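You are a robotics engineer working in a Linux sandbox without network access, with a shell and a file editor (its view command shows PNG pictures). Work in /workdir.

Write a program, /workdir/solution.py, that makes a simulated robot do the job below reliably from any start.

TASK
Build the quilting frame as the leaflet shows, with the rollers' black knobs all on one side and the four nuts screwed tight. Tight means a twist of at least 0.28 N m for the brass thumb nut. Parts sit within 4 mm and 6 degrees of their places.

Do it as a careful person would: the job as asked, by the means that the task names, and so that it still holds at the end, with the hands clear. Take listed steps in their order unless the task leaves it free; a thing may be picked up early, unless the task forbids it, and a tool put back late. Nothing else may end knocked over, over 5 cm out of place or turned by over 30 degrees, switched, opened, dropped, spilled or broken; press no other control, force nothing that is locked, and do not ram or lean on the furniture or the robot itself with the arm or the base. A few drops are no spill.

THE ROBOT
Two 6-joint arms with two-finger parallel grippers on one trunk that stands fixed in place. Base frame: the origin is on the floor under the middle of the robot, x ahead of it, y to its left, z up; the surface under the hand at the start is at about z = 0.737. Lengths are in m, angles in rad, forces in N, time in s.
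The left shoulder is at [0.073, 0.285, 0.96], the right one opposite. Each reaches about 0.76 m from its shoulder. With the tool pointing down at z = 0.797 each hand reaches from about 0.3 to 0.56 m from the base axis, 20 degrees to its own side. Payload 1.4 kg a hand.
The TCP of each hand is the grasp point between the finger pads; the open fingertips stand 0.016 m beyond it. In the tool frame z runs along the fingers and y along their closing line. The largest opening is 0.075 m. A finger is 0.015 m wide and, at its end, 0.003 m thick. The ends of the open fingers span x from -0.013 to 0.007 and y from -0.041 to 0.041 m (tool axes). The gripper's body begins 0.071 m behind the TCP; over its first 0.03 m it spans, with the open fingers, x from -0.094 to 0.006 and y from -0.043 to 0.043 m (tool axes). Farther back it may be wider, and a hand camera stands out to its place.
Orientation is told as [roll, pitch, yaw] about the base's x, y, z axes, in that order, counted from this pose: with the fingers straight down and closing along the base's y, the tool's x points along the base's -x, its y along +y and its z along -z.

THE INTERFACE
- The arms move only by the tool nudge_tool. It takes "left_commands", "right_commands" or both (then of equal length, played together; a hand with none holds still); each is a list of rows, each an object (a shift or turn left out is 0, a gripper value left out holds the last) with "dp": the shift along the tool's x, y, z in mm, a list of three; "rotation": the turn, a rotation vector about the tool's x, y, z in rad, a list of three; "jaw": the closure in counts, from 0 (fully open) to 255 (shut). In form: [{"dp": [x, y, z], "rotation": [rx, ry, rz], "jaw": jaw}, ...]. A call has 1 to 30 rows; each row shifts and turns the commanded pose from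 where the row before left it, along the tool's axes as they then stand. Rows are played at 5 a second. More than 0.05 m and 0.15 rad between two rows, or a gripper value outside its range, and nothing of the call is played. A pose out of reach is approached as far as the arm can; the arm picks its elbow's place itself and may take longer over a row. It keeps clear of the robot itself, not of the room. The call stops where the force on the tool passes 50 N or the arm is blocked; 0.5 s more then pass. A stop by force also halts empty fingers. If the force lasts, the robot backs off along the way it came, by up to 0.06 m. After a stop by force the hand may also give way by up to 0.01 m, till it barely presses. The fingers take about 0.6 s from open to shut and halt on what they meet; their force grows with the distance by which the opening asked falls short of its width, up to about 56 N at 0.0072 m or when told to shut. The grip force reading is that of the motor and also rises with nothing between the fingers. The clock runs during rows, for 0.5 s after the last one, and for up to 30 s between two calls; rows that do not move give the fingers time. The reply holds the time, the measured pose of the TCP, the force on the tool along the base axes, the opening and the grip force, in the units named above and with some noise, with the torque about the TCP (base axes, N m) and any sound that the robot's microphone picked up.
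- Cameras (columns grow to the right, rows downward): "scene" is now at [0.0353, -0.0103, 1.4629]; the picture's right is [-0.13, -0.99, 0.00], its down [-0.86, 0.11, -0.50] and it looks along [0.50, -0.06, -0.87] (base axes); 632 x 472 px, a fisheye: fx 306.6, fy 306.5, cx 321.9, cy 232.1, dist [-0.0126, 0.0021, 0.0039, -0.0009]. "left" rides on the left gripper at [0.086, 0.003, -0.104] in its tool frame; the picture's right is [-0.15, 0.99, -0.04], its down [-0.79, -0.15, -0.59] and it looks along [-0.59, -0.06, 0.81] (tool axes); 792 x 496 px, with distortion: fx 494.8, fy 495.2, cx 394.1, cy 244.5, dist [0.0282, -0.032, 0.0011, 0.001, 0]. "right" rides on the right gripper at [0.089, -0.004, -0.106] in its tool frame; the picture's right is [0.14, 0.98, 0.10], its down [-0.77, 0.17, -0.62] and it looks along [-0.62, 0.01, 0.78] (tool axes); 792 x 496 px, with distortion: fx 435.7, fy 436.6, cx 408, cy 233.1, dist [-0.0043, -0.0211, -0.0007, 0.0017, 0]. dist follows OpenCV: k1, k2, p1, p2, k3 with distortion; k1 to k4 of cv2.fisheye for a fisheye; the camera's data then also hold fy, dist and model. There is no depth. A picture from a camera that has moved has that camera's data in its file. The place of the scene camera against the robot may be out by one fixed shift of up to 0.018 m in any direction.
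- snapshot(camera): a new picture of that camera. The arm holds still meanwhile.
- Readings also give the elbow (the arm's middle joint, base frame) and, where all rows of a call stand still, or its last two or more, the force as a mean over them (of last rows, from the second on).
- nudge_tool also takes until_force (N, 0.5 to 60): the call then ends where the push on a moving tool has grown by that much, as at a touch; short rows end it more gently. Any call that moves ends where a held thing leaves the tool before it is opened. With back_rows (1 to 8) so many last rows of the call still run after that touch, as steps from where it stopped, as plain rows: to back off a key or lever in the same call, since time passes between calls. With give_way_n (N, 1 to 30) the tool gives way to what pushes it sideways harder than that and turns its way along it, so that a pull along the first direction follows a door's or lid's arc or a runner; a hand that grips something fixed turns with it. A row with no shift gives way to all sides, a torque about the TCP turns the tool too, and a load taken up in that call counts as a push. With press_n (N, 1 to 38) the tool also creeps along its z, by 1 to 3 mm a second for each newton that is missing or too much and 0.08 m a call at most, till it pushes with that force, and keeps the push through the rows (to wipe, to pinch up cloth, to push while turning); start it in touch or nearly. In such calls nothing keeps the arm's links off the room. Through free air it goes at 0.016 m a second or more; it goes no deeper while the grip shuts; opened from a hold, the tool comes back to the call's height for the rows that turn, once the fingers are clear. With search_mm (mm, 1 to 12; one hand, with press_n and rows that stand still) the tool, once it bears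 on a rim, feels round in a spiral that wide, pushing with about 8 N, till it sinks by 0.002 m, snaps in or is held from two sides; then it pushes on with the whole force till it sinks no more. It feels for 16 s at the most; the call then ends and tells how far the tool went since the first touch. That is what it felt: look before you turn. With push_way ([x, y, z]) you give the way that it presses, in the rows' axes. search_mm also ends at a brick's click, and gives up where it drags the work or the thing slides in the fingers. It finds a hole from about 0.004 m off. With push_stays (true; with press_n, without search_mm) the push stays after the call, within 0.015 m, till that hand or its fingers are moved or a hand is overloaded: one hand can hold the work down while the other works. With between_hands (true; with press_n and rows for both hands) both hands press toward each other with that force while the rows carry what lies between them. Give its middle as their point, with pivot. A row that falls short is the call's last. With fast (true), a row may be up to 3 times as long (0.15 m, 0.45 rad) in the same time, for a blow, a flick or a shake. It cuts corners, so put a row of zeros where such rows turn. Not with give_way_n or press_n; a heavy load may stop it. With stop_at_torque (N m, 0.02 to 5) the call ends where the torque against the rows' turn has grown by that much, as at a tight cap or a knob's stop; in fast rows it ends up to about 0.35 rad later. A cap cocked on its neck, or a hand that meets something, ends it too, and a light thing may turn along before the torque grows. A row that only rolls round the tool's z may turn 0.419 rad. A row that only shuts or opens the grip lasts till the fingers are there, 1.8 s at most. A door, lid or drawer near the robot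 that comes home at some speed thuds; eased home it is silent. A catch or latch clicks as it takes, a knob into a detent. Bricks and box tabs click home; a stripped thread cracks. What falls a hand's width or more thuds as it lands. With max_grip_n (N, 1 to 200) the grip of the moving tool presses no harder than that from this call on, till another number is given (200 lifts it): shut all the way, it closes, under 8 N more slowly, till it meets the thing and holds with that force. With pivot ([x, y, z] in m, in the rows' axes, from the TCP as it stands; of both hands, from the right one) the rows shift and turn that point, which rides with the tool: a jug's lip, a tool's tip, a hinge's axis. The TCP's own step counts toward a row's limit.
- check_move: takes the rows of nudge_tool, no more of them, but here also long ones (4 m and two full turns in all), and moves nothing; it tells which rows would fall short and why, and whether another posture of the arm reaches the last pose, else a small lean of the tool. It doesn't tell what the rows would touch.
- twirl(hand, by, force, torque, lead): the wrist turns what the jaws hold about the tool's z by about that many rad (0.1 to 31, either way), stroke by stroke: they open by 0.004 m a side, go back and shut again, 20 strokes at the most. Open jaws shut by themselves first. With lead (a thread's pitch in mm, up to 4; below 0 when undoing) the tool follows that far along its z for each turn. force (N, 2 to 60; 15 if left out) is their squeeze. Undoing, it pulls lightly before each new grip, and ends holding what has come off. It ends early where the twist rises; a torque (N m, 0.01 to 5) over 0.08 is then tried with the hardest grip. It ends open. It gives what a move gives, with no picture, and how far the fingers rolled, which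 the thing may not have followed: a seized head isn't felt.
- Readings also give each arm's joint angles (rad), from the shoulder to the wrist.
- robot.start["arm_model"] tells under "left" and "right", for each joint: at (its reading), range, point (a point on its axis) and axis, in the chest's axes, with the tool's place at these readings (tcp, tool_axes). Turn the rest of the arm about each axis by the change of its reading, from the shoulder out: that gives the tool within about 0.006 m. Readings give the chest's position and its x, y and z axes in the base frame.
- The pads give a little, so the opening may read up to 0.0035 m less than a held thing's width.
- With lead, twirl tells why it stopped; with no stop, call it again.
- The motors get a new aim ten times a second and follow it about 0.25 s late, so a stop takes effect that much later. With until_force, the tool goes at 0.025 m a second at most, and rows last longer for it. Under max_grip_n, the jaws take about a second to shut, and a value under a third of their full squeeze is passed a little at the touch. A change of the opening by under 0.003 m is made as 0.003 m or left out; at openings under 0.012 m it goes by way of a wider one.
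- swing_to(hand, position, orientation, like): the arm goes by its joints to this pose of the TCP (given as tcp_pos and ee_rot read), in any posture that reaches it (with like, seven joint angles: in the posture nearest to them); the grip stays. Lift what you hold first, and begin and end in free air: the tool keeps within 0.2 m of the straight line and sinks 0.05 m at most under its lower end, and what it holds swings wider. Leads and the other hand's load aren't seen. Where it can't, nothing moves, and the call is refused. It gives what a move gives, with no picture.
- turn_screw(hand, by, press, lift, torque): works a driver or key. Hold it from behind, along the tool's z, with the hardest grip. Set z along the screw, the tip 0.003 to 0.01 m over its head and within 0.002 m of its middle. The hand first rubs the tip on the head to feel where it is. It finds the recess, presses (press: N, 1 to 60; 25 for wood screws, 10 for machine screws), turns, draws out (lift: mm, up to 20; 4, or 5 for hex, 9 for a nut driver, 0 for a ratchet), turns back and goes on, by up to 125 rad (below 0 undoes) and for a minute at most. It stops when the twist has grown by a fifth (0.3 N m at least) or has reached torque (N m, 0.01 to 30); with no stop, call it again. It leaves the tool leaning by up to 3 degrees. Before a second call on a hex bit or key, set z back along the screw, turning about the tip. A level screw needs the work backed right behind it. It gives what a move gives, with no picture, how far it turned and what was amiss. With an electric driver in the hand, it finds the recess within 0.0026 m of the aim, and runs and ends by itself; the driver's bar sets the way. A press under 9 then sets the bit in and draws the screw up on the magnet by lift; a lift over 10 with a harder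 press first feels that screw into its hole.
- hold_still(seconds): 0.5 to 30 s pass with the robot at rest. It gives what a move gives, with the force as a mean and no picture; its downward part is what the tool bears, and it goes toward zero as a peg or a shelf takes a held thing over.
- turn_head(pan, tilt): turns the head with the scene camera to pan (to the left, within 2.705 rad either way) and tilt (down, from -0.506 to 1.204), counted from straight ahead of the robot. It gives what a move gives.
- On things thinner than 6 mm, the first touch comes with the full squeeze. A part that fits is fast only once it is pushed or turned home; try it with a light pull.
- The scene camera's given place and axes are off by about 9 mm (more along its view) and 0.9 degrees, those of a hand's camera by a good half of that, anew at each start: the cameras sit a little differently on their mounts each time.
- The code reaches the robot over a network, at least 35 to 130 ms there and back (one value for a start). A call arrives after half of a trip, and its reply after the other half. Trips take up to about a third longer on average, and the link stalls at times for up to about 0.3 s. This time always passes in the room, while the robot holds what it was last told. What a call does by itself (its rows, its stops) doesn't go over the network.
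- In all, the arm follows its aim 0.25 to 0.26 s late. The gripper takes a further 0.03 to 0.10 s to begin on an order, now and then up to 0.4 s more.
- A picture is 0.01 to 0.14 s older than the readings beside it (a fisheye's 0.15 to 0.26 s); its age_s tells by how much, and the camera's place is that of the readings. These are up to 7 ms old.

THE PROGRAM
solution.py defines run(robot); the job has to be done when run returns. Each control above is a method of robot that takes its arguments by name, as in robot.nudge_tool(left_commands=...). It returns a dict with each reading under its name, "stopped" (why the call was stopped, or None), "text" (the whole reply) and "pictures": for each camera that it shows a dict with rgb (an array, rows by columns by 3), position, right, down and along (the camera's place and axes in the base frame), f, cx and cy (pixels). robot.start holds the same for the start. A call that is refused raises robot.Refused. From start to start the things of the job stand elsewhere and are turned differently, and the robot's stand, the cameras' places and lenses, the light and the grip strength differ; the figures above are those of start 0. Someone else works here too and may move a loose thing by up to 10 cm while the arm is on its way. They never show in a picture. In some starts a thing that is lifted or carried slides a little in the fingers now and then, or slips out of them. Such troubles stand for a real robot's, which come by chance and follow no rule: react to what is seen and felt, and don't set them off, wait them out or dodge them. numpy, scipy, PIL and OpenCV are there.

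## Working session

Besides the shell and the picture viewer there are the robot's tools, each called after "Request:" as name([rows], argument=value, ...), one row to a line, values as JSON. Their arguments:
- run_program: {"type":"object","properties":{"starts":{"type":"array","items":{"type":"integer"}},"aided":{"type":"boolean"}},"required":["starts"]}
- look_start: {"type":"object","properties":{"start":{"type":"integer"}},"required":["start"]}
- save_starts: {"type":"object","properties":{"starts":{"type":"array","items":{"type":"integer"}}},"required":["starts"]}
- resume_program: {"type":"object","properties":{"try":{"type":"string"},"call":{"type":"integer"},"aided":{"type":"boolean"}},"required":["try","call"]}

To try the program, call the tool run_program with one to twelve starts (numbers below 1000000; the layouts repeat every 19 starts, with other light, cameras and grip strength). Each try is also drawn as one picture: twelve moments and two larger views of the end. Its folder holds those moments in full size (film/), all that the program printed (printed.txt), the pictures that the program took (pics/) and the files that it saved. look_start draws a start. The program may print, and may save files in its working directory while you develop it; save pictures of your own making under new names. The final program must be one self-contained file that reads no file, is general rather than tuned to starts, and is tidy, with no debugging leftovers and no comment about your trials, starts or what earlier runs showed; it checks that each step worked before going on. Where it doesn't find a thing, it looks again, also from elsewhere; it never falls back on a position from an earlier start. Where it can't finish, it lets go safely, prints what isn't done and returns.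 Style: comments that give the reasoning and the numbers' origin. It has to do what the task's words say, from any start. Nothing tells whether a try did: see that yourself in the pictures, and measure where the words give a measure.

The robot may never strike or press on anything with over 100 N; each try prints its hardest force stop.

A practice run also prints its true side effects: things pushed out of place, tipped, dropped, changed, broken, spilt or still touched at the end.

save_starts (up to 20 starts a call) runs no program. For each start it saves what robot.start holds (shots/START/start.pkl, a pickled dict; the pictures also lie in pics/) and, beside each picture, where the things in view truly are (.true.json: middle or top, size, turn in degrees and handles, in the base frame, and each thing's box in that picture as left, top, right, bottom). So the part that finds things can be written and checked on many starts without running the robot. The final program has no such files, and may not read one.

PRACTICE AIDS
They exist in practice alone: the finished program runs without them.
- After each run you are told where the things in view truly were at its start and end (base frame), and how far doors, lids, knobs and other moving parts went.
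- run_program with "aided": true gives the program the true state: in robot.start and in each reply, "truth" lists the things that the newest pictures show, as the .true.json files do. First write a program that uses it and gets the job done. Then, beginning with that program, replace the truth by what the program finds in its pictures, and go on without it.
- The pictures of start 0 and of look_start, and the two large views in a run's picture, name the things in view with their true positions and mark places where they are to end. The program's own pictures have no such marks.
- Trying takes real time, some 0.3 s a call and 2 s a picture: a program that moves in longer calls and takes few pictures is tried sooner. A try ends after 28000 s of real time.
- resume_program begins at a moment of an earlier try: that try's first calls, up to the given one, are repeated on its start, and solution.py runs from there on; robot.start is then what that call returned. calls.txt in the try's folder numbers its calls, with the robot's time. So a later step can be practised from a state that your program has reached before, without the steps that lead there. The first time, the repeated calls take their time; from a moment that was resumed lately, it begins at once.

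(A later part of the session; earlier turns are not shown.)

```bash
cd /workdir && sed -n 1,330p src/g_job.py
```

```text
def frame_places(base):
    """The leaflet's steps.  Within a step the far places come first: the hand then never has
    to reach over what it has built."""
    def place(kind, x, y, z, entry, supports=(), yaw=0.0):
        return Place(kind, base, flat(np.array([x, y, z]) * MM, yaw), entry, supports)

    sides, rail_top = (SOCKET_Y, -SOCKET_Y), LEG_BODY + RAIL_HEIGHT
    legs = [place('leg', x, y, 0, TENON) for x in (SOCKET_X, -SOCKET_X) for y in sides]
    rails = [place('rail', 0, y, LEG_BODY + RAIL_HEIGHT / 2, STUD, legs[i::2]) for i, y in enumerate(sides)]
    rollers = [place('roller', k * NOTCH_PITCH, 0, rail_top - NOTCH_DEPTH + AXLE / 2, 19, rails, -np.pi / 2)
               for k in (1, 0, -1)]
    keepers = [place('keeper', 0, y, rail_top + KEEPER_HEIGHT / 2, STUD - RAIL_HEIGHT, legs[i::2])
               for i, y in enumerate(sides)]
    nuts = [place('nut', *leg.relative[:2, 3] / MM, LEG_BODY + STUD + NUT_HEIGHT / 2 - NUT_ENTRY, NUT_ENTRY, [leg])
            for leg in legs]
    return legs + rails + rollers + keepers + nuts


SLIP = np.array([5 * MM, .7 * MM, 5 * MM, 1.5 * DEG, 6 * DEG, 1.5 * DEG])  # between the pads
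SHOVE = spread(8, 0, 0, 4)                                               # along the mat
# How many degrees short of lying upright, or on its side, a part may be let go and still fall
# that way: some 15 to 20 less than its section's tipping angle.
SHORT_OF_FLAT = dict(keeper=[38], rail=[22, 32], nut=[25, 10])
TWIST = .4  # N m: the 0.28 that is asked, and enough to spare for the reading's error


class Screwing:
    """Turns a nut with the fingers: the hand swings round the stud, opens and swings back.
    The robot's own twirl would need the hand upright, which the far studs do not allow."""

    def __init__(self, world, planner, place):
        self.world, self.planner, self.place, self.nut = world, planner, place, place.part
        self.arm, self.tilt, self.first, self.last = planner.strokes(self.nut, self.seat())
        self.middle = self.yaw = (self.first + self.last) / 2
        self.unseen = np.inf  # how far the nut has been turned since the last picture

    def seat(self):
        way = STUD - NUT_ENTRY - RAIL_HEIGHT - KEEPER_HEIGHT
        return shifted(self.world.where(self.place), -way * self.world.mm * EZ)

    def gap(self):
        return (self.nut.pose - self.seat())[2, 3]

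    def hold(self, yaw):
        return self.planner.nut_grip(self.nut.pose, yaw, self.tilt)

    def swing(self, yaw, force=None):
        """Round the stud to a yaw; returns the torque that is read about the vertical."""
        yaws = np.linspace(self.yaw, yaw, int(abs(yaw - self.yaw) / .125) + 2)[1:]
        path = [self.arm.reach(self.hold(y), .01) for y in yaws]
        if any(q is None for q in path):
            raise Trouble('a nut has got out of reach')
        self.arm.follow(path, force)
        self.yaw = yaw
        return self.arm.value('moment')[2]

    def grasp(self, yaw, force):
        w, arm = self.world, self.arm
        self.swing(yaw)
        for _ in range(3):
            if self.unseen > 150 * DEG:
                w.loosen(w.base, spread(.4, 0, 0, .1))  # it creeps on the mat
                w.look(arm)
                self.unseen = 0.0
            arm.settle(self.hold(yaw), PADS, (1.8, 1.8, 1.8, 40, 40, 80), tries=3)
            arm.jaws(0, force)
            if -.004 < arm.opening - NUT_DIAMETER * w.mm < .002:
                return
            arm.jaws(NUT_OPENING)
            self.unseen = np.inf
        raise Trouble('the grip missed a nut on its stud')

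    def stroke(self, push):
        """The gentle grip lets the pads slide before they drag the frame, and at the seat."""
        self.grasp(self.first, 12)
        self.swing(self.last, -push * EZ)
        self.arm.jaws(NUT_OPENING)
        self.unseen += self.first - self.last
        sunk = PITCH * MM * (self.first - self.last) / (2 * np.pi)
        self.nut.relative = shifted(self.nut.relative, -EZ * np.clip(self.gap(), 0, sunk))
        self.world.loosen(self.nut, spread(0, .4 * sunk / MM, 0, 0))
        self.world.refresh()
        return sunk

    def tighten(self, force):
        """A short, firm stroke in steps of 5 degrees, each of which adds about 0.07 N m.  Returns
        the twist reached: the torque read, less the joints' friction as felt with open jaws."""
        yaws = self.middle + np.arange(25, -26, -5) * DEG
        yaws = yaws[(yaws < self.first + DEG) & (yaws > self.last - DEG)]
        self.swing(yaws[0])
        friction = np.median([self.swing(yaw) for yaw in yaws[2::2]])
        self.unseen = np.inf
        self.grasp(yaws[0], force)
        twists = [0.0]
        for yaw in yaws[1:]:
            twists.append(self.swing(yaw, 0 * EZ) - friction)
            if sorted(twists)[-2] > TWIST:  # twice, as one reading may be a stray
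                break
        print('      twist', force, round(friction, 2), np.round(twists, 2).tolist(), 'gap', round(self.gap() * 1000, 1))
        self.arm.follow([self.arm.q], 0 * EZ)
        self.arm.jaws(NUT_OPENING)
        return sorted(twists)[-2]

    def run_down(self):
        """Gently to the seat, and one stroke more."""
        left = self.gap()
        for i in itertools.count():
            seated = self.gap() < .3 * MM or left < -1.5 * MM
            left -= self.stroke(3 if i < 2 else 1)  # a push of 3 N starts the thread
            print('      stroke', i, round(self.gap() * 1000, 1), round(left * 1000, 1))
            if seated:
                break
        if self.gap() > .002:
            raise Trouble('a nut is stuck above its seat')

    def make_tight(self):
        for force in (40, 200, 200):
            twist = self.tighten(force)
            if twist > TWIST:
                break
            if twist < TWIST / 3:  # not at the seat yet
                for _ in range(int(np.pi / (self.first - self.last)) + 1):
                    self.stroke(1)
        if twist < TWIST - .05:
            raise Trouble(f'a nut took a twist of only {twist:.2f} N m')
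        if self.gap() > .002:
            raise Trouble('a nut is stuck above its seat')
        self.place.tight = True


class Builder:
    """The job itself.  Each step looks before it acts, and checks what came of it."""

    def __init__(self, robot):
        self.link = Link(robot)
        self.world = World(self.link)
        self.finder, self.planner = Finder(self.world), Planner(self.world)
        self.places = frame_places(self.world.base)
        self.grip = self.watcher = None

    # --- getting about
    def park(self, arm):
        """Out to the side, where the arm hides nothing from the head camera.  Not with a part,
        which would fall to the floor if it slipped there."""
        w, goal = self.world, tool_pose([.25, .5 * arm.side, .99], .8 * arm.side)
        if not arm.held and norm(arm.pose[:3, 3] - goal[:3, 3]) > .04:
            blind = w.board.relative is None  # at the start the hands are above everything
            arm.follow(self.planner.eased(arm, [arm.q, arm.reach(goal)]) if blind else self.planner.way(arm, goal))
            w.refresh()

    def travel(self, arm, goal):
        self.watcher = None
        self.world.refresh()
        self.park(self.world.other(arm))
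        arm.follow(self.planner.way(arm, goal))
        self.world.refresh()

    def rise(self, arm, height, step=.008):
        """Straight up; where the arm is too short for that, up and back along the fingers."""
        start = arm.true_pose(arm.q)
        for share in (0, .3, .7):
            path = arm.line(shifted(start, height * unit(EZ - share * 3 * start[:3, 2])), step)
            if path:
                break
        arm.follow(path or self.planner.eased(arm, [arm.q, self.planner.raised(arm, arm.q, start, start[2, 3] + height, 0)]))
        self.world.refresh()

    def sight(self, point, stances):
        """Bring a hand to the best of some stances (cost, arm, yaw from its heading, tilt, camera's
        height over the board) that shows a point below the fingertips.  Returns its arm, or None."""
        w, options = self.world, []
        for cost, arm, yaw, tilt, height in stances:
            out = point[:2] - arm.foot
            M = tool_pose(0 * EZ, np.arctan2(out[1], out[0]) + yaw, tilt)
            ray = M[:3, :3] @ [-.44, 0, .9]
            eye = point + ray / ray[2] * (w.board.pose[2, 3] + height - point[2])
            M = shifted(M, eye - apply(M, arm.camera[:3, 3]))
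            hidden = cast(w.known() + [DECK], eye, [point - eye])[0][0] < .88
            options.append((cost + self.planner.strain(arm, M, 0) + 2 * hidden, arm, M))
        for cost, arm, M in sorted(options, key=by_cost):
            if cost < np.inf:
                self.park(w.other(arm))
                if self.planner.hand_gap(arm, arm.reach(M), M, .075) > .02:
                    with contextlib.suppress(NoWay):
                        self.travel(arm, M)
                        if arm.opening < .07:
                            arm.jaws(.075)
                        return arm
        return None

    def view(self, point, suspects=None, swing=0.0, arms=None):
        """Look down at a point with a free hand's camera; with the head's if none gets there."""
        arm = self.sight(point, [((yaw - swing) ** 2 / 2 + tilt + 2 * norm(point[:2] - arm.foot), arm, yaw, tilt, .32)
                                 for arm in arms or self.world.arms if not arm.held
                                 for yaw in np.arange(-1.2, 1.3, .4) for tilt in (-.15, .1, .35)])
        return self.world.look(arm, suspects) if arm else self.overview(suspects)

    def watch(self, holder):
        """A hand's own camera cannot tell how a long part has swung toward it between the pads.
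        So let the other hand look along the closing line; returns its arm, or None."""
        arm, point = self.world.other(holder), holder.held.pose[:3, 3]
        out, line = point[:2] - arm.foot, holder.pose[:2, 1] * np.sign(holder.pose[1, 1] * holder.side)
        best = np.arctan2(line[1], line[0]) - np.arctan2(out[1], out[0])
        return self.sight(point, [(2 * off ** 2 + 4 * height + tilt, arm, best + off, tilt, height)
                                  for off in np.arange(-.9, 1, .15) for tilt in (.4, .55, .7) for height in (.2, .24, .28)])

    def stand_back(self):
        """Both arms out of the way, so that what is planned next does not depend on them."""
        for arm in self.world.arms:
            self.park(arm)
        self.planner.memo.clear()

    def overview(self, suspects=None):
        self.stand_back()
        return self.world.look(None, suspects)

    # --- finding
    def survey(self):
        """Find the board, then what stands in its holders, then the loose parts."""
        w = self.world
        self.stand_back()
        for pan, tilt in ((0, 1.05), (.3, .95), (-.3, .95), (0, 1.2)):
            self.link.call('turn_head', pan=pan, tilt=tilt)
            picture = w.snapshot()
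            if self.finder.board(picture):
                break
        else:
            raise Trouble('the project board is not to be seen')
        for k, leg in enumerate(b for b in w.bodies if b.kind == 'leg'):
            hole = np.array([(k - 1.5) * RACK_PITCH, RACK_Y, RACK_HEIGHT]) * MM
            w.put(leg, w.board, w.on(w.board, flat(hole)), spread(.6, .3, .2, 2))
        for arm, y in itertools.product(w.arms[::-1], (.1, .33)):
            picture = self.view(apply(w.board.pose, [0, y * arm.side, 0]), arms=[arm])
        for k, roller in enumerate(b for b in w.bodies if b.kind == 'roller'):
            notch = np.array([CRADLE_X, CRADLE_Y + (k - 1) * CRADLE_PITCH, CRADLE_AXIS]) * MM
            self.finder.choose(picture, roller, [w.on(w.board, flat(notch, yaw)) for yaw in (0, np.pi)],
                               np.array([3, .5, .3, 0, 0, 3]) * 1e-3, GOOD_MATCH)
        self.seek(('keeper', 'rail', 'nut'), 1)

    def loose(self, kind):
        return [b for b in self.world.known(kind) if all(place.part is not b for place in self.places)]

    def seek(self, kinds, spare, swing=0.0):
        """The head camera is too coarse to tell how a part lies: it only shows where to look
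        with a hand.  spare: how many spots to try beyond the number of parts that are missing."""
        w, picture = self.world, self.overview()
        for kind, spots in [(kind, self.finder.proposals(picture, kind)) for kind in kinds]:
            tried, count = [], len(w.missing(kind)) + spare
            for point, _ in spots:
                fresh = all(norm(point - other) > .06 for other in tried) and not self.finder.explained(point)
                if fresh and w.missing(kind) and len(tried) < count:
                    self.finder.parts(self.view(point, swing=swing))
                    tried.append(point)

    def search(self, kind):
        """Look till a part of this kind is at hand: where the head camera suggests, then all
        over the work area, beginning where one was last seen or else behind the leg rack."""
        w = self.world
        last = next((b.pose[:2, 3] for b in w.missing(kind) if b.pose[2, 3]), apply(w.board.pose, [0, -.48, 0])[:2])
        spots = apply(w.board.pose, [[x, y, 0] for x in (0, -.18, .16) for y in np.arange(-.48, .5, .16)])
        spots = sorted([np.r_[last, spots[0, 2]], *spots], key=lambda spot: norm(spot[:2] - last))
        if w.missing(kind):
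            self.seek([kind], 1)
        for swing, count in ((0, 1), (.7, 1), (-.7, len(spots)), (.4, len(spots))):
            if not self.loose(kind):
                self.seek([kind], 3, swing)
            for spot in spots[:count]:
                if not self.loose(kind):
                    self.finder.parts(self.view(spot, swing=swing))

    def confirm(self, part, seek):
        """Raise unless a part showed in the last picture, or does from elsewhere within seek of
        where it is believed; it then counts as missing."""
        if part.match < GOOD_MATCH:
            self.view(part.pose[:3, 3], {self.world.base: SHOVE, part: seek}, swing=.4)
        if part.match < GOOD_MATCH - .05 and part.seen > 8:
            self.world.forget(part)
            raise Trouble(f'a {part.kind} is not where it was expected')

    # --- taking and putting
    def choose(self, place):
        """Which part to take how, and where to: its place, or a spot for a change of grip.
        Empty if there is no way."""
        w, planner = self.world, self.planner
        self.search(place.kind)
        goal = w.where(place)[:3, 3]
        parts = sorted(self.loose(place.kind), key=lambda b: norm(b.pose[:3, 3] - goal))
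        if not parts:
            raise Trouble(f'no {place.kind} is to be seen')
        self.stand_back()
        best = (np.inf,)
        for part in parts:
            # A part that lies farther off is better kept for a place nearer to it.
            detour = 4 * (norm(part.pose[:3, 3] - goal) - norm(parts[0].pose[:3, 3] - goal))
            plan = planner.transfer(part, place, best[0] - detour) if best[0] > .5 else None
            if plan:
                best = (plan[0] + detour, *plan[1:], place, part)
        for part in parts:
            if best[0] > 2:
                plan = planner.relay(part, place, self.relay_spots(part, place), best[0] - 1)
                best = (*plan, part) if plan else best
        return best[1:]

    def relay_spots(self, part, place):
        """Where a part can wait for a new grip: a leg in a free socket, a keeper bar on the rollers,
        anything on the mat.  What lies on a wrong face is also tipped over by a quarter turn."""
        w, spots = self.world, []
        upward = abs(part.pose[2, 2]) if part.kind == 'keeper' else 1 if part.kind == 'roller' else part.pose[2, 2]
        roll = np.arccos(round(.7 * upward))
        if part.kind == 'leg':
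            spots += [Place('leg', w.base, p.relative, p.entry) for p in self.places[3::-1] if not p.part and p is not place]
        if part.kind == 'keeper':
            height = LEG_BODY + RAIL_HEIGHT - NOTCH_DEPTH + (AXLE + ROLLER_DIAMETER + KEEPER_HEIGHT) / 2
            spots.append(Place('keeper', w.base, flat([0, 0, height * MM])))
        ways = [] if part.kind == 'leg' and not roll else [(roll, 0)]
        if roll and part.kind != 'leg':
            ways.insert(0, (roll - np.pi / 2, SHORT_OF_FLAT[part.kind][int(roll > 2)] * DEG))
        arms = [min(w.arms, key=lambda arm: norm(arm.foot - M[:2, 3])) for M in (part.pose, w.where(place))]
        for way in ways:
            spots += itertools.islice(self.planner.free_spots(part, arms[:1] if way[1] else arms, *way), 24 if roll else 10)
        return spots

    def shove(self, part):
        """Slide a part to where it can be gripped; False if that cannot be done."""
        w, plan = self.world, self.planner.shove(part)
        if not plan:
            return False
        _, arm, M, shift, notch = plan
        print('TAKE shove', part.kind, plan[0], arm.name, np.arccos(-M[2, 2]) / DEG, shift * 1000, notch)
        relative = inverse(part.pose) @ M
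```

```bash
cd /workdir && sed -n 330,640p src/g_job.py
```

```text
        relative = inverse(part.pose) @ M
        arm.jaws(0, 12)
        self.approach(part, arm, relative, (.012, .004))
        arm.settle(shifted(part.pose @ relative, notch * .004 * EZ), PADS, (2, 2, 1.5, 40, 40, 40), tries=3)
        for goal in (part.pose @ relative, shifted(part.pose @ relative, shift)):
            arm.move(goal, .005, -4 * EZ if notch else None)
        w.put(part, part.parent, shifted(part.pose, shift), SHOVE)
        w.forget(part)  # it may have turned or stayed behind
        self.rise(arm, .04)
        self.finder.parts(self.view(part.pose[:3, 3]))
        return True

    def approach(self, part, arm, relative, heights):
        """Come down on a pose on a part by way of some heights, looking before each."""
        w = self.world
        self.travel(arm, shifted(part.pose @ relative, .04 * EZ))
        for height in heights:
            before = part.pose
            w.look(arm, {w.base: SHOVE, part: SHOVE})
            if part.match < GOOD_MATCH - .05 and part.seen > 8:
                w.forget(part)
                raise Trouble(f'a {part.kind} is no longer where it was')
            if norm(difference(part.pose, before) * [1, 1, 1, 0, 0, .06]) > .008:
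                raise Trouble(f'a {part.kind} has moved')
            goal = shifted(part.pose @ relative, height * EZ)
            if self.planner.hand_gap(arm, arm.q, part.pose @ relative, arm.opening, (part,), wary=False) < -.002:
                raise Trouble(f'there is less room round a {part.kind} than it seemed')
            arm.move(goal, .007)

    def take(self, part, arm, grip):
        w = self.world
        arm.jaws(grip.opening)
        self.approach(part, arm, grip.relative, (.016, .004))
        side = 1 if grip.opening - grip.width < .012 else 1.6
        miss = arm.settle(part.pose @ grip.relative, PADS, (side, side, 1, 25, 25, 25), tries=4)
        if norm(miss[:3]) > .005:
            raise Trouble(f'the hand does not get to a {part.kind}')
        # Shut gently first, so that the part is centred and not flicked away.
        arm.jaws(0, 12)
        arm.jaws(0)
        if not -.004 < arm.opening - grip.width < .002:
            arm.jaws(grip.opening)
            w.forget(part)
            raise Trouble(f'the grip missed a {part.kind}')
        w.refresh()
        w.put(part, arm, self.squared(arm, part, grip), np.array([.8, .4, .8, 8 + 500 * grip.askew, 14, 8]) * 1e-3)
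        arm.held, self.grip = part, grip
        self.rise(arm, .025 + (STUD * w.mm if part.pose[2, 3] > w.base.pose[2, 3] + .06 else 0), .005)
        self.check_grip(arm)

    @staticmethod
    def squared(arm, part, grip):
        """A part's pose once the pads have centred it and turned it square to themselves."""
        relative, planned = inverse(arm.pose) @ part.pose, inverse(grip.relative)
        relative = turned(relative, np.cross(relative[:3, :3] @ grip.relative[:3, 1], EY), 0 * EZ)
        relative[1, 3] = planned[1, 3]
        return arm.pose @ relative

    def check_grip(self, arm, loaded=False, suspects=None):
        """See how the part sits in the fingers now."""
        if arm.opening < self.grip.width / 2:
            raise Trouble(f'a {arm.held.kind} slipped out of the fingers')
        self.world.loosen(arm.held, SLIP / 12)
        for camera in filter(None, (self.watcher, arm)):
            slips = {} if self.watcher and camera is arm else {arm.held: SLIP}
            self.world.look(camera, {**slips, **(suspects or {})}, loaded and camera is arm)

    def put(self, arm, place):
        """Bring the held part over its place, lower it in, let go and see how it sits."""
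        w, part = self.world, arm.held
        S = self.planner.best_turn(arm, place, self.grip.opening)
        if S is None:
            raise Trouble(f'a {part.kind} cannot be put down with this grip')
        entry = place.entry * w.mm

        def above(height):
            return shifted(w.where(place) @ S @ inverse(part.relative), height * EZ)

        self.travel(arm, above(entry + .016))
        if entry and part.kind == 'leg':
            self.watcher = self.watch(arm)
        self.check_grip(arm, suspects={w.base: SHOVE})
        if entry:
            frame = w.family(w.base)
            if sum((b.match - .4) * b.seen for b in frame) < -3:
                raise Trouble('the base is no longer where it was')
            arm.move(above(entry + .004), .004)
            for _ in range(3):
                self.check_grip(arm)
                tip = apply(part.relative, -EZ * TENON * w.mm * (part.kind == 'leg'))
                before = arm.q
                yaw = dict(leg=20, nut=200).get(part.kind, 8)
                arm.settle(above(entry + .003), tip, (.7, .7, 1.5, 20, 20, yaw), tries=4)
                if before is arm.q:
                    break
        self.lower(arm, above, entry)
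        self.let_go(arm, place, S)

    def lower(self, arm, above, entry):
        """Down in stages.  Where the part bears on a rim, a light push and a small spiral with
        some twisting let it find the opening."""
        part, stalls, lowest = arm.held, 0, np.inf

        def height():
            return (arm.true_pose(arm.q) @ part.relative - above(0) @ part.relative)[2, 3]

        while True:
            goal = max(height() - .011, -.003)
            arm.move(above(goal), .004, 0 * EZ)
            print('      lower', round(goal * 1000, 1), round(height() * 1000, 1))
            if goal > -.003 and height() < goal + .003:
                continue
            if not entry:
                return
            self.check_grip(arm, loaded=True)
            print('      seen', round(height() * 1000, 1))
            stalls += height() > lowest - .003
            lowest = min(lowest, height())
            # What is nearly home falls the rest of the way; a fingertip may be bearing on a roller.
            if height() < (np.clip(entry / 4, .002, .005) if stalls else .0012):
                return
            if stalls == 3:
                self.rise(arm, entry + .012 - height(), .004)
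                raise Trouble(f'a {part.kind} does not go in')
            self.wiggle(arm, above(height()), .003 + .0015 * stalls, 3 + 3 * (height() < entry - .004))
            self.world.loosen(self.world.base, spread(.5, 0, 0, .2))
            print('      wiggled', round(height() * 1000, 1))

    @staticmethod
    def wiggle(arm, M, radius, push):
        path, middle = [], (M @ arm.held.relative)[:3, 3]
        for i, share in enumerate([*np.linspace(0, 1, 25), .6, .2, 0]):
            offset = share * radius * turn(i * np.pi / 4 * EZ)[:, 0]
            twist = share * 10 * radius * np.sin(i * 1.2) * EZ
            path.append(arm.reach(shifted(turned(M, twist, middle), offset), .01))
        arm.follow([q for q in path if q is not None] or [arm.q], -push * EZ)

    def let_go(self, arm, place, S):
        w, part = self.world, arm.held
        arm.follow([arm.q], 0 * EZ)  # takes the load off
        arm.jaws(self.grip.opening)
        arm.held = None
        w.loosen(w.base, spread(1, 0, 0, .4))
        deviations = spread(.6, 1.5, .7, 2 * (part.kind == 'leg')) if place.entry else spread(2, .5, 0, 2)
        w.put(part, place.parent, w.where(place.landing) @ S, deviations)
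        if place.landing is not place:  # out from under the part, which lies on the lower finger
            arm.move(shifted(arm.pose, -.03 * arm.pose[:3, 2]), .005)
        self.rise(arm, .035)
        seek = spread(3, 8, 4, 3) if place.entry else SHOVE
        w.look(arm, {w.base: SHOVE, part: seek})
        self.confirm(part, seek)
        if place.entry:
            miss = difference(part.pose, w.where(place) @ S)
            print('      sits', miss * 1000, part.match)
            if norm(miss[:3]) > .0025 or norm(miss[3:5]) > 2.5 * DEG:
                raise Trouble(f'a {part.kind} does not sit right')
            # Its seat now tells its pose better than a picture does.
            w.put(part, place.parent, w.where(place) @ S,
                  spread(.35, .8 if part.kind == 'nut' else .1, .05, 2 * (part.kind == 'leg')))
        place.part = part

    # --- the steps
    def fill(self, place):
        for _ in range(5):
            arm = next((arm for arm in self.world.arms if arm.held), None)
            if arm:
                self.put(arm, self.fitting(arm, [place]) or self.fitting(arm, self.relay_spots(arm.held, place)) or place)
            elif plan := self.choose(place):
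                arm, grip, target, part = plan
                print('TAKE', part.kind, self.places.index(place), arm.name, target is place, np.arccos(-(part.pose @ grip.relative)[2, 2]) / DEG, grip.width)
                self.take(part, arm, grip)
                self.put(arm, target)
            elif not any(self.shove(part) for part in self.loose(place.kind)):
                raise Trouble(f'there is no way to get a {place.kind} to its place')
            if place.part:
                return
        raise Trouble(f'a {place.kind} does not get to its place')

    def fitting(self, arm, places):
        """The first of some places at which a hand can put down what it holds."""
        return next((p for p in places if self.planner.best_turn(arm, p, self.grip.opening) is not None), None)

    def screw(self, place, firmly):
        w, nut = self.world, place.part
        for arm in w.arms:
            if norm(arm.pose[:3, 3] - nut.pose[:3, 3]) > .1:
                self.park(arm)
        work = Screwing(w, self.planner, place)
        print('SCREW', work.arm.name, np.array([work.tilt, work.first, work.last]) / DEG, work.gap())
        work.arm.jaws(NUT_OPENING)
        self.travel(work.arm, shifted(work.hold(work.yaw), .02 * EZ))
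        w.look(work.arm, {w.base: SHOVE})
        if nut.match < GOOD_MATCH - .1:
            place.part = None
            self.confirm(nut, spread(0, 4, 0, 0))
            place.part = nut
            self.travel(work.arm, shifted(work.hold(work.yaw), .02 * EZ))
            work.arm.jaws(NUT_OPENING)
        work.arm.move(work.hold(work.yaw), .005)
        if not firmly or work.gap() > MM:
            work.run_down()
        if firmly:
            work.make_tight()
        self.rise(work.arm, .035)
        w.loosen(w.base, spread(1, 0, 0, .5))  # a firm twist can turn it a little
        w.look(work.arm, {w.base: SHOVE})

    def fit(self, place, firmly=False):
        if not place.part:
            self.fill(place)
        if place.kind == 'nut' and not place.tight:
            self.screw(place, firmly)

    def prepare(self):
        """A rail that no grip could take straight to its place is first laid ready, while no leg
        stands in the hand's way."""
        w, planner = self.world, self.planner
        places = [place for place in self.places if place.kind == 'rail']
        for _ in range(5):
            self.search('rail')
            self.stand_back()
            before = w.save()
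            for leg, socket in zip(w.known('leg'), self.places):
                w.put(leg, w.base, w.where(socket), np.zeros(6))
            rails = [rail for rail in w.known('rail') if not any(planner.transfer(rail, place) for place in places)]
            w.restore(before)
            self.stand_back()
            for rail in rails:
                place = places[int(apply(inverse(w.base.pose), rail.pose[:3, 3])[1] < .1)]
                plan = planner.relay(rail, place, self.relay_spots(rail, place), np.inf)
                if plan:
                    print('TAKE early', plan[0], plan[1].name, np.arccos(-(rail.pose @ plan[2].relative)[2, 2]) / DEG, plan[2].width)
                    self.take(rail, *plan[1:3])
                    self.put(plan[1], plan[3])
                if plan or self.shove(rail):
                    break
            else:
                return

    def recover(self):
        """After trouble: note what has fallen, get the hands clear, and see where the base is."""
        w = self.world
        for arm in w.arms:
            if arm.held and arm.opening < self.grip.width / 2:
                w.forget(arm.held)
                arm.held = None
            if not arm.held and arm.value('grip_force') > 5:  # it stopped while it gripped something
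                arm.jaws(arm.opening + .014)
            w.refresh()
            for _ in range(2):
                if self.planner.hand_gap(arm, arm.q, arm.pose, arm.opening, load=arm.held) < .01:
                    self.rise(arm, .035, .005)
        self.overview({w.base: spread(40, 0, 0, 8)})

    def persist(self, step, *arguments):
        """Try a step till it works, eight times at the most."""
        for attempt in itertools.count():
            try:
                if attempt and self.world.known():
                    self.recover()
                return step(*arguments)
            except Trouble as trouble:
                if attempt == 7:
                    raise
                print(f'Trying again, as {trouble}.')

    def build(self):
        """The nuts get their firm twist last, when no loose part is left for the base to turn against."""
        self.persist(self.survey)
        self.persist(self.prepare)
        for place in self.places:
            self.persist(self.fit, place)
        for place in self.places[-4:]:
            self.persist(self.fit, place, True)

    def withdraw(self, arm):
        """Lay down what a hand still holds, and take it clear of the work."""
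        w = self.world
        if arm.held:
            place = next(place for place in self.places if not place.done)
            spot = self.fitting(arm, self.relay_spots(arm.held, place)[::-1])
            with contextlib.suppress(Trouble):
                self.put(arm, spot or place)
        if arm.held:  # no spot suits its grip: straight down onto whatever is there
            while self.planner.hand_gap(arm, arm.q, arm.pose, arm.opening, load=arm.held) > .006:
                arm.move(shifted(arm.pose, -.006 * EZ))
                w.refresh()
            arm.jaws(self.grip.opening)
            w.put(arm.held, w.board, arm.held.pose, SHOVE)
            arm.held = None
            self.rise(arm, .04)
        self.park(arm)


def run(robot):
    builder = Builder(robot)
    try:
        builder.build()
    except Trouble as trouble:
        print(f'Giving up, as {trouble}.')
    for arm in builder.world.arms:
        try:
            builder.withdraw(arm)
        except Trouble as trouble:
            print(f'The {arm.name} hand may not be clear of the work: {trouble}.')
    left = [f'{place.kind} {"tight" if place.part else "in place"}' for place in builder.places if not place.done]
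    print('Not done: ' + ', '.join(left) + '.' if left else 'The frame is built and its four nuts are tight.')
```

```bash
cd /workdir && cat dev/crop.py dev/stub.py dev/build.sh; cat solution.py; ls dev; ls runs | tail -40
```

```text
import sys; sys.path.insert(0,'/workdir/dev')
from dbg import *
import dbg
def quiet(f,*a,**k):
    so=sys.stdout; sys.stdout=open('/dev/null','w')
    try: return f(*a,**k)
    finally: sys.stdout=so
def crop(w,pic,b,W=790,H=230,dots=True):
    px=pic.project(apply(b.pose,SKINS[b.kind]*w.scale)); lo,hi=px.min(0),px.max(0); c=(lo+hi)/2; sc=min(W/(hi[0]-lo[0]+24),H/(hi[1]-lo[1]+16)); s=-sc if pic.arm else sc
    A=np.array([[s,0,W/2-s*c[0]],[0,s,H/2-s*c[1]]]); im=cv2.warpAffine(np.uint8(pic.rgb[...,::-1]),A,(W,H),flags=cv2.INTER_CUBIC)
    E=Edges(pic,w.scenery(pic),[b])
    if len(E.pixels) and dots:
        o,wt=E.candidates(pic,4); _,bel=nearest_edges(o,wt,0*o[:,0],1.2)
        for p,x,st in zip(E.pixels,bel,E.strength): cv2.circle(im,tuple(((A[:,:2]@p+A[:,2])*16).round().astype(int)),int(12+20*st),(0,255,0) if x>.4 else (0,0,255),-1,cv2.LINE_AA,4)
    return im
def fit_at(w,pic,kind,p,yaw,att):
    for b in w.known(kind):
        if norm(b.pose[:2,3]-p[:2])<.04: w.forget(b)
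    F=Finder(w); b=w.missing(kind)[0]; sp=min(F.proposals(pic,kind),key=lambda s:norm(s[0][:2]-p[:2])); M=F.attitudes(pic,kind,*sp)[att]
    leans=np.ptp(w.floors(apply(M,SKINS[kind]*w.scale)))>MM
    w.put(b,w.board,M,spread(5,.5+3*leans,6*leans,2.5)); w.fit_best(pic,w.scenery(pic),[b],6); w.aim_camera(pic); return b
def load(run,n):
    w,pic,a,k=loadlook(run,n); dbg._absorb(w,pic,*a,**k); return w,pic
def sheet(ims,cols=2):
    ims+=[0*ims[0]]*(-len(ims)%cols); cv2.imwrite('/workdir/pics/a.png',np.vstack([np.hstack(ims[i:i+cols]) for i in range(0,len(ims),cols)]))
import sys; sys.path.insert(0,'/workdir/dev')
from dbg import *
run=logged(sol.run)
#!/bin/bash
cd /workdir && cat src/[a-z]_*.py > dev/sol.py && python3 -m py_compile dev/sol.py
import sys; sys.path.insert(0,'/workdir/dev')
from dbg import *
@logged
def run(robot):
    b=start(robot); w=b.world
    b.persist(b.survey); b.persist(b.prepare); b.stand_back()
    print('! rails',[(r.pose[:3,3]*1000,round(r.pose[2,2],1)) for r in w.known('rail')])
__pycache__
ba.py
ba5.pkl
bandfit.py
build.sh
cal1.py
cal2.py
cal3.py
calib.py
colour.py
crop.py
dbg.py
dims.py
dry.py
ed.py
find2.py
find3.py
findtest.py
fit0.py
grip.py
grip2.py
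grip3.py
handview.py
held.py
jlog.py
jlog2.py
kin.py
lg.py
mock.py
mont.py
moved.py
plantest.py
poses5.pkl
quant.py
sliptest.py
sol.py
stats.py
stroketest.py
stub.py
t1.py
tab.py
tone.py
track.py
truthlog.py
vis0.py
012_start3
015_start3
016_start3
017_start3
018_start3
019_start3
020_start3
021_start76
021_start77
021_start80
021_start81
021_start84
021_start85
021_start86
021_start87
021_start88
021_start89
021_start91
021_start92
022_start102
022_start107
022_start109
022_start112
022_start95
022_start97
023_start116
023_start121
023_start126
023_start128
023_start131
023_start132
024_start0
025_start2
027_start4
028_start118
028_start61
028_start62
028_start65
028_start73
028_start96
```

```bash
cd /workdir && cat dev/dbg.py dev/find3.py dev/ed.py dev/lg.py dev/track.py; du -sh runs; df -h . | tail -1
```

```text
"""Development hooks: logging, overlays, checkpoints. Not part of the final program."""
import sys, os, pickle, time, glob
os.environ.setdefault('OPENBLAS_NUM_THREADS','1')
sys.path.insert(0,'/workdir/dev')
import sol
from sol import *
np.set_printoptions(precision=1,suppress=True,linewidth=170)
NAMES={'frame leg':'leg','notched rail':'rail','quilt roller':'roller','keeper bar':'keeper','brass thumb nut':'nut','frame base':'base','project board':'board'}
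class Rec:
    def __init__(s,robot,n0=0):
        s.robot=robot; s.start=robot.start; s.Refused=robot.Refused; s.n=n0; s.truth=robot.start.get('truth')
        s.f=open('log.pkl','wb'); s.put('start',{},robot.start)
    def put(s,n,k,r):
        r=dict(r); r['pictures']={c:{a:b for a,b in p.items() if a!='rgb'} for c,p in r.get('pictures',{}).items()}
        pickle.dump((n,k,r),s.f); s.f.flush()
    def __getattr__(s,n):
        if n.startswith('__'): raise AttributeError(n)
        def f(**k):
            try: r=getattr(s.robot,n)(**k)
            except s.Refused as e: print('   REFUSED',n,e); raise
            s.n+=1; s.put(n,k,r); s.truth=r.get('truth',s.truth)
            ex=[l for l in r['text'].split('\n') if not l.startswith(('t:','left_','right_','chest','head pan','taken','left joints allow','right joints allow'))]
            if ex or r['stopped']: print('   #%d %s:'%(s.n,n),r['stopped'],'|'.join(ex)[:400])
            return r
        return f
def overlay(w,pic,sc=1):
    scn=w.scenery(pic)
    E=Edges(pic,scn,[b for b in scn if b.kind not in ('arm','robot')])
    im=cv2.resize(pic.rgb[...,::-1].astype(np.uint8),None,fx=sc,fy=sc,interpolation=cv2.INTER_CUBIC)
    if len(E.pixels):
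        o,wt=E.candidates(pic,4); _,bel=nearest_edges(o,wt,0*o[:,0],1.2)
        for p,b in zip(E.pixels,bel): cv2.circle(im,tuple((((p+.5)*sc-.5)*16).round().astype(int)),14,(0,255,0) if b>.4 else (0,0,255),-1,cv2.LINE_AA,4)
    return im[::-1,::-1].copy() if pic.arm else im
def dump(obj,link,f):
    r=link.robot; link.robot=None
    try: pickle.dump(obj,open(f,'wb'))
    finally: link.robot=r
_absorb=World.absorb
SAVE=[True]
def absorb(w,pic,*a,**k):
    n=getattr(w.link.robot,'n',0); name=pic.arm.name if pic.arm else 'scene'; t=time.process_time()
    if SAVE[0]:
        os.makedirs('dbg',exist_ok=True); rgb,tn,bl=pic.rgb,pic.tones,pic.blurs
        pic.rgb=cv2.imencode('.jpg',rgb.astype(np.uint8),[1,98,cv2.IMWRITE_JPEG_SAMPLING_FACTOR,0x111111])[1]; pic.tones=None; pic.blurs={}
        dump((w,pic,a,k),w.link,'dbg/%04d.pkl'%n); pic.rgb,pic.tones,pic.blurs=rgb,tn,bl
    before={b:b.relative for b in w.known()}; h=pic.pose.copy()
    _absorb(w,pic,*a,**k)
    d=difference(pic.pose,h); s=''
    for b in w.known():
        if b.seen>6:
            e=difference(b.relative,before[b]); big=norm(e[:3])>.001 or norm(e[3:])>.017
            if big or b.match<.65 or isinstance(b.parent,Arm): s+=' %s%d:%.2f/%d'%(b.kind[:3],w.bodies.index(b),b.match,b.seen)+('%s%s'%(e[:3]*1000,e[3:]/DEG) if big else '')
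    T=getattr(w.link.robot,'truth',None)
    if T and pic.arm and pic.arm.held: s+=' '+held_error(w,pic.arm.held,T)
    print('  look #%d %s cam %.1fmm %.2fdeg s=%.4f f=%.2f (%.1fs)'%(n,name,norm(d[:3])*1000,norm(d[3:])/DEG,w.scale,pic.arm.fingers.match if pic.arm else 0,time.process_time()-t),s)
    if SAVE[0]: cv2.imwrite('dbg/%04d.jpg'%n,overlay(w,pic),[1,88])
World.absorb=absorb
def loadlook(run,n):
    w,pic,a,k=pickle.load(open(rundir(run)+'/dbg/%04d.pkl'%n,'rb'))
    pic.rgb=cv2.imdecode(pic.rgb,1).astype(np.float32); pic.tones=tones_of(pic.rgb); SAVE[0]=False
    for b in w.bodies: b.solids=SHAPES[b.kind]; b.__dict__.setdefault('rough',False)
    for x in w.arms:
        if not hasattr(x,'leads'): x.leads,x.leads_P=LEADS.ravel(),np.diag(LEADS_SPREAD.ravel()**2)
    return w,pic,a,k
def from_truth(w,things):
    """rough start values from the truth, for experiments"""
    g={}
    for t in things: g.setdefault(NAMES[t['name']],[]).append(t)
    w.scale=g['roller'][0]['size'][0]/.302; yaw=g['roller'][0]['yaw']*DEG
    r=np.mean([t['centre'] for t in g['roller']],0); l=np.mean([t['centre'] for t in g['leg']],0); c=(r*395+l*338)/733; c[2]=g['nut'][0]['foot_top_z'][0]
    w.put(w.board,None,flat(c,yaw),spread(3,2,0,.7))
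    w.put(w.base,w.board,w.on(w.board,flat([.035,0,.02])),spread(1,0,0,.5))
    for k in ('leg','rail','roller','keeper','nut'):
        for b,t in zip([b for b in w.bodies if b.kind==k],g[k]):
            p=np.array(t['centre'])
            if k=='leg': p[2]=c[2]+20*w.mm
            if k=='roller': p=p-turn(EZ*t['yaw']*DEG)[:,0]*4.5*w.mm
            w.put(b,w.board,flat(p,t['yaw']*DEG),spread(2,.5,0,1*(k!='nut')))
def compare(w,truth):
    out=[]
    for t in truth:
        k=NAMES[t['name']]; off={'leg':51,'base':-10,'board':7}.get(k,0)
        ds=[apply(b.pose,[0,0,off*w.mm])-t['centre'] for b in w.known(k)]
        if ds: out.append('%s%s'%(k[:3],min(ds,key=norm)*1000))
    print('  vs truth',*out)
def resume(robot,run,n):
    w,pic,a,k=loadlook(run,n); w.link.robot=Rec(robot,n); w.absorb(pic,*a,**k); SAVE[0]=True
    return w,w.link.robot
OFF={'leg':[0,0,50.8],'base':[0,0,-10],'roller':[4.7,0,0]}
def held_error(w,h,T):
    def err(b):
        c=apply(b.pose,np.array(OFF.get(b.kind,[0,0,0]))*w.mm); ts=[t for t in T if NAMES.get(t['name'])==b.kind]
        if not ts: return None,None
        t=min(ts,key=lambda t:norm(c-t['centre'])); return (c-t['centre'])*1000,t
    e,t=err(h)
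    if t is None: return ''
    refs=sorted([b for b in w.known()[1:] if b is not h],key=lambda b:norm(b.pose[:3,3]-h.pose[:3,3]))[:5]
    r=[x for x in (err(b)[0] for b in refs) if x is not None and norm(x)<15]
    return 'ERR%s tilt %s/%.1f'%(e-(np.mean(r[:3],0) if r else 0),t['tilt'],np.arccos(min(1,abs(h.pose[2,2])))/DEG)
def start(robot):
    b=Builder(Rec(robot)); b.world.builder=b; return b
def again(robot,run,n):
    w,r=resume(robot,run,n); return w.builder
def rundir(run):
    return glob.glob('/workdir/runs/'+(run if isinstance(run,str) else '%03d_*'%run))[0]
def readlog(run):
    f=open(rundir(run)+'/log.pkl','rb'); L=[]
    while True:
        try: L.append(pickle.load(f))
        except EOFError: return L
def truth_at(run,n=None):
    """latest known truth of each thing (by clustering over the replies up to n)"""
    T=[]
    for _,_,r in readlog(run)[:n]:
        for t in r.get('truth') or []:
            if t['name'] in NAMES: T=[u for u in T if u['name']!=t['name'] or norm(np.subtract(u['centre'],t['centre']))>.015]+[t]
    return T
def to_world(w,T):
    """rigid map from true coordinates to the filter's, by legs and rollers"""
    A,B=[],[]
    for t in T:
        k=NAMES[t['name']]
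        if k in ('leg','roller','nut'):
            c=min([apply(b.pose,np.array(OFF.get(k,[0,0,0]))*w.mm) for b in w.known(k)]+[np.zeros(3)],key=lambda c:norm(c-t['centre']))
            if norm(c-t['centre'])<.028: A.append(t['centre']); B.append(c)
    A,B=np.array(A),np.array(B); a,b=A-A.mean(0),B-B.mean(0)
    R=turn(EZ*np.arctan2((a[:,0]*b[:,1]-a[:,1]*b[:,0]).sum(),(a[:,:2]*b[:,:2]).sum()))
    return pose(R,B.mean(0)-R@A.mean(0))
def logged(run):
    """send prints to a file, so that the tool's reply stays short"""
    def f(robot):
        out=sys.stdout; sys.stdout=open('log.txt','w',buffering=1); t=time.time()
        try: run(robot)
        except Exception:
            import traceback; e=traceback.format_exc(); print(e); print('! CRASH',e.strip().split('\n')[-1])
        finally:
            sys.stdout=out
            print(*[l.strip()[:110] for l in open('log.txt') if l.startswith(('Trying','Giving','Not done','The ','!'))][-12:],'real %.0f s, cpu %.0f s'%(time.time()-t,time.process_time()),sep='\n')
    return f
_init=Builder.__init__
def _binit(s,robot):
    _init(s,robot if isinstance(robot,Rec) else Rec(robot)); s.world.builder=s
Builder.__init__=_binit
import sys,io,contextlib; sys.path.insert(0,'/workdir/dev')
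from dbg import *
_absorb=sys.modules['dbg']._absorb
def test(run,n,verbose=False):
    T=truth_at(run,n+1)
    w,pic,a,k=loadlook(run,n); _absorb(w,pic,*a,**k); F=Finder(w); G=to_world(w,T); t0=time.time(); o='%s %d'%(run,n)
    for b in w.known():
        if b.kind in('rail','keeper','nut') and b.parent is w.board: w.forget(b)
    buf=io.StringIO()
    with contextlib.redirect_stdout(buf): F.parts(pic)
    for kind in ('rail','keeper','nut'):
        ts=[t for t in T if NAMES[t['name']]==kind]; hit=[]
        for b in w.known(kind):
            t=min(ts,key=lambda t:norm(b.pose[:3,3]-apply(G,t['centre']))); d=norm(b.pose[:3,3]-apply(G,t['centre'])); hit.append(t)
            dt=np.arccos(np.clip(b.pose[2,2],-1,1))/DEG-t['tilt']
            o+=' %s'%kind[0]+('' if d<.004 and abs(dt)<4 else '!BAD(%.0f,%.0f)'%(d*1000,dt))
        for t in ts:
            e=[apply(G,t['centre']+turn(EZ*t['yaw']*DEG)[:,0]*s*t['size'][0]/2) for s in(-1,1)]
            if t not in hit and pic.inside(pic.project(np.array(e)),15).all(): o+=' miss-%s%s'%(kind[0],(pic.size-pic.project(np.mean(e,0))).astype(int))
    print(o,'%.0fs'%(time.time()-t0),flush=True)
    if verbose: print(buf.getvalue())
    cv2.imwrite('/tmp/f_%s_%d.png'%(run.split('start')[1],n),overlay(w,pic))
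    return w,pic,F
if __name__=='__main__':
  for s in sys.argv[1:]:
    run='021_start'+s
    for n in [i for i,(n,k,r) in enumerate(readlog(run)) if k.get('camera') in('left','right')][4:9]: test(run,n)
import re
def sub(f,a,b,n=1):
    p='/workdir/src/'+f; s=open(p).read()
    assert s.count(a)>=1,(f,a)
    assert n!=1 or s.count(a)==1,(f,a,s.count(a))
    open(p,'w').write(s.replace(a,b))
def between(f,a,b,new):
    p='/workdir/src/'+f; s=open(p).read()
    i=s.index(a); j=s.index(b,i) if b else len(s)
    open(p,'w').write(s[:i]+new+s[j:])
import sys,re,glob
d=glob.glob('/workdir/runs/'+sys.argv[1])[0]; a,b=int(sys.argv[2]),int(sys.argv[3]); n=0; out=''
for l in open(d+'/log.txt'):
    m=re.search(r'#(\d+)',l)
    if m: n=int(m.group(1))
    if a<=n<=b and (not l.startswith('         try') or len(sys.argv)>4):
        l=re.sub(r' s=\S+ f=\S+ \(\S+\)','',l); l=re.sub(r'\s+',' ',re.sub(r'(\.\d\d)\d+',r'\1',l)).replace('[ ','[').replace(' ]',']').strip()
        out+=('; ' if l.startswith(('lower','seen','wiggled','stroke')) else '\n')+l[:260]
print(out)
"""print when things truly moved, interleaved with the main log lines"""
import sys,re; sys.path.insert(0,'/workdir/dev')
from dbg import *
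run=sys.argv[1]; name=sys.argv[2] if len(sys.argv)>2 else 'frame base'; thr=float(sys.argv[3]) if len(sys.argv)>3 else 2
ev=[]; last=None
for i,(n,k,r) in enumerate(readlog(run)):
    for t in r.get('truth') or []:
        if t['name']==name and r.get('pictures'):
            v=np.r_[np.array(t['centre'])*1000,t['yaw']]
            if last is None or norm((v-last)*[1,1,1,2])>thr: ev.append((i,'%s %s'%(name[6:],v if last is None else v-last))); last=v
n=0
for l in open(rundir(run)+'/log.txt'):
    m=re.search(r'#(\d+)',l)
    if m: n=int(m.group(1))
    if l.startswith(('TAKE','SCREW','Trying')): ev.append((n+.5,re.sub(r'(\.\d)\d+',r'\1',l.strip())[:70]))
print('; '.join('%d %s'%e for e in sorted(ev,key=lambda e:e[0])))
38G	runs
/dev/vda        252G   43G   39G  53% /
```

```bash
cd /workdir && (bash dev/build.sh; timeout 3000 python3 dev/mock.py 2 > /tmp/mock2.txt 2>&1 &) ; sed -n 1,200p dev/mock.py
```

```text
"""A crude offline stand-in for the robot, to catch errors in the program's logic."""
import sys; sys.path.insert(0,'/workdir/dev')
from dbg import *
import dbg, plantest
RGB={MAT:(70,92,120),TABLE:(190,185,180),DARK:(104,92,80),LIGHT:(165,152,125),BRASS:(150,135,70),STEEL:(170,190,215),CLOTH:(175,195,200),BLACK:(45,50,60),HOLE:(30,28,25),FINGER:(48,55,60),UNKNOWN:(80,80,90)}
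RGB=np.array([RGB[i] for i in range(11)],float)
class Mock:
    class Refused(Exception): pass
    def __init__(s,n,drop=()):
        s.w,T,st=plantest.world(n); w=s.w; s.start=st; s.cams=st['pictures']; s.t=0; s.drop=list(drop); s.lifts=0
        for k in ('rail','keeper'):
            for b,t in zip(w.known(k),[t for t in T if NAMES[t['name']]==k]):
                if t['tilt']>45: w.put(b,w.board,w.rest(k,b.pose@pose(turn(np.pi/2*EX))),np.zeros(6))
        s.q={a:a.zero.copy() for a in w.arms}; s.aim={a:a.home.copy() for a in w.arms}; s.open={a:.075 for a in w.arms}; s.mom={a:0 for a in w.arms}
        s.places=frame_places(w.base); s.on={}; s.grab={a:None for a in w.arms}; s.rays={}
    def reply(s,**k):
        r=dict(stopped=None,text='t:',t=s.t,**k)
        for a in s.w.arms:
            M=a.chain(s.q[a])[0]; n=a.name+'_'
            r.update({n+'tcp_pos':M[:3,3],n+'ee_rot':Rotation.from_matrix(M[:3,:3]@DOWN).as_euler('xyz'),n+'contact_force':[0,0,0],n+'moment':[0,0,s.mom[a]],n+'grip_width':s.open[a],n+'grip_force':40*bool(s.grab[a]),n+'joint angles':np.insert(s.q[a],2,0)})
        return r
    def go(s,a):
        w=s.w; t=a.solve(s.aim[a]); assert t is not None; y0=yaw_of(a.pose)
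        lo,hi=(a.lead_terms(s.q[a],k*np.ones(6))@LEADS.ravel() for k in(1,-1))
        q=np.clip(s.q[a],t-lo,t-hi); a.play=np.clip(a.play+(q-a.q)/BACKLASH,-1,1); s.q[a]=a.q=q; w.refresh(); b=s.grab[a]
        if b in s.on:
            d=(y0-yaw_of(a.pose)+np.pi)%(2*np.pi)-np.pi; seat=(LEG_BODY+RAIL_HEIGHT+KEEPER_HEIGHT+NUT_HEIGHT/2)*MM
            if b.relative[2,3]>seat: b.relative=shifted(b.relative,-EZ*d*PITCH*MM/2/np.pi)
            else: s.on[b]=min(s.on[b]+d,s.force/100+.05); s.mom[a]=s.on[b]
        elif b and s.lifts in s.drop and b.pose[2,3]>w.board.pose[2,3]+.09:
            s.drop.remove(s.lifts); s.grab[a]=None; s.open[a]=0; R=turn(EZ*w.rng.uniform(0,6))@turn(ATTITUDES[b.kind][w.rng.integers(len(ATTITUDES[b.kind]))][0])
            w.put(b,w.board,w.rest(b.kind,pose(R,apply(w.base.pose,[0,0,.02]))),np.zeros(6)); print('! dropped',b.kind,b.pose[2,2])
    def jaw(s,a,o):
        w=s.w; b=s.grab[a]; s.t+=1
        if b and o>s.open[a]:
            s.grab[a]=None; s.mom[a]=0
            if b not in s.on:
                p=min((p for p in s.places if p.kind==b.kind),key=lambda p:norm((w.where(p)-b.pose)[:3,3]))
                if norm((w.where(p)-b.pose)[:3,3])<.007:
                    M=min((w.where(p)@S for S in symmetries(b.kind)),key=lambda M:norm(difference(M,b.pose))); print('   mock: set',difference(b.pose,M)*1000)
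                    w.put(b,w.base,M,np.zeros(6))
                    if b.kind=='nut': s.on[b]=0
                else:
                    up=b.pose[:3,:3]@max([*np.eye(3),*-np.eye(3)],key=lambda e:(b.pose[2,:3]@e)/abs(b.bounds[1]@e))
                    M=turned(b.pose,unit(np.cross(up,EZ))*np.arccos(min(1,up[2])),b.pose[:3,3]) if b.kind not in('leg','roller') else b.pose
                    w.put(b,w.board,M if M[2,3]>w.base.pose[2,3]+.06 else w.rest(b.kind,M),np.zeros(6))
        elif not b and o<s.open[a]:
            hit=lambda b:np.min([[cast([b],apply(a.pose,[x*MM,k*s.open[a]/2,z*MM]),[-k*a.pose[:3,1]])[0][0] for x in(-2,2,6) for z in(8,15)] for k in(1,-1)],1)
            for b in sorted(w.known()[2:],key=lambda b:hit(b).sum()):
                d=hit(b)
                if d.sum()<s.open[a]-o:
                    s.grab[a]=b; o=s.open[a]-d.sum()-.001
                    if b not in s.on: w.put(b,a,shifted(b.pose,a.pose[:3,1]*(d[0]-d[1])/2),np.zeros(6)); s.lifts+=1
                    break
        elif b: return
        s.open[a]=o
    def nudge_tool(s,left_commands=None,right_commands=None,max_grip_n=None,**k):
        if max_grip_n: s.force=min(max_grip_n,56)
        for a,rows in zip(s.w.arms,(left_commands,right_commands)):
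            assert rows is None or 0<len(rows)<=30
            for r in rows or ():
                dp,dr=np.array(r.get('dp',[0,0,0]))*MM,r.get('rotation',[0,0,0]); assert norm(dp)<=.05 and norm(dr)<=.15,(dp,dr)
                s.aim[a]=s.aim[a]@pose(turn(dr),dp); s.go(a); s.t+=.2
                if 'jaw' in r: s.jaw(a,.075*(1-r['jaw']/255))
        s.t+=.6; return s.reply()
    def swing_to(s,hand,position,orientation,like):
        a=s.w.arms[hand=='right']; s.aim[a]=pose(Rotation.from_euler('xyz',orientation).as_matrix()@DOWN,position); s.go(a); return s.reply()
    def turn_head(s,pan,tilt): return s.reply()
    def hold_still(s,seconds): return s.reply()
    def snapshot(s,camera):
        w=s.w; d=dict(s.cams[camera]); a=None if camera=='scene' else w.arms[camera=='right']
        if a: M=a.chain(a.q)[0]@a.camera; a.fingers.solids=finger_shapes(s.open[a])
        else: M=pose(turn(EY*1.05)@np.array([[0,0,1],[-1,0,0],[0,-1,0]]),d['position'])
        for x in w.arms: x.held=s.grab[x]
        d.update(right=M[:3,0],down=M[:3,1],along=M[:3,2],position=M[:3,3]); p=Picture(d,a); w.aim_camera(p); W,H=p.size; scn=w.scenery(p)
        def shade(px):
            _,o,m,n=cast(scn,p.pose[:3,3],p.rays(px)); return RGB[m]*(.62+.38*n[:,2].clip(0)+.08*n[:,0])[:,None]
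        g=np.stack(np.meshgrid(np.arange(0,W,4)+1.5,np.arange(0,H,4)+1.5),-1); im=np.float32(shade(g.reshape(-1,2)).reshape(*g.shape[:2],3))
        e=(cv2.dilate(im,np.ones((3,3)))-cv2.erode(im,np.ones((3,3)))).max(2)>6; im=cv2.resize(im,(W,H),interpolation=0); e=cv2.resize(np.uint8(e),(W,H),interpolation=0)>0
        im[e]=shade(np.argwhere(e)[:,::-1]); d['rgb']=np.uint8((cv2.GaussianBlur(im,(0,0),.8)+w.rng.normal(0,1.5,im.shape)).clip(0,255))
        return dict(stopped=None,text='t:',pictures={camera:d})
if __name__=='__main__':
    n=int(sys.argv[1]); d='/tmp/mock%d'%n; os.system('rm -rf %s; mkdir %s'%(d,d)); os.chdir(d)
    m=Mock(n,map(int,sys.argv[2:])); logged(sol.run)(m); print('robot time',m.t)
```

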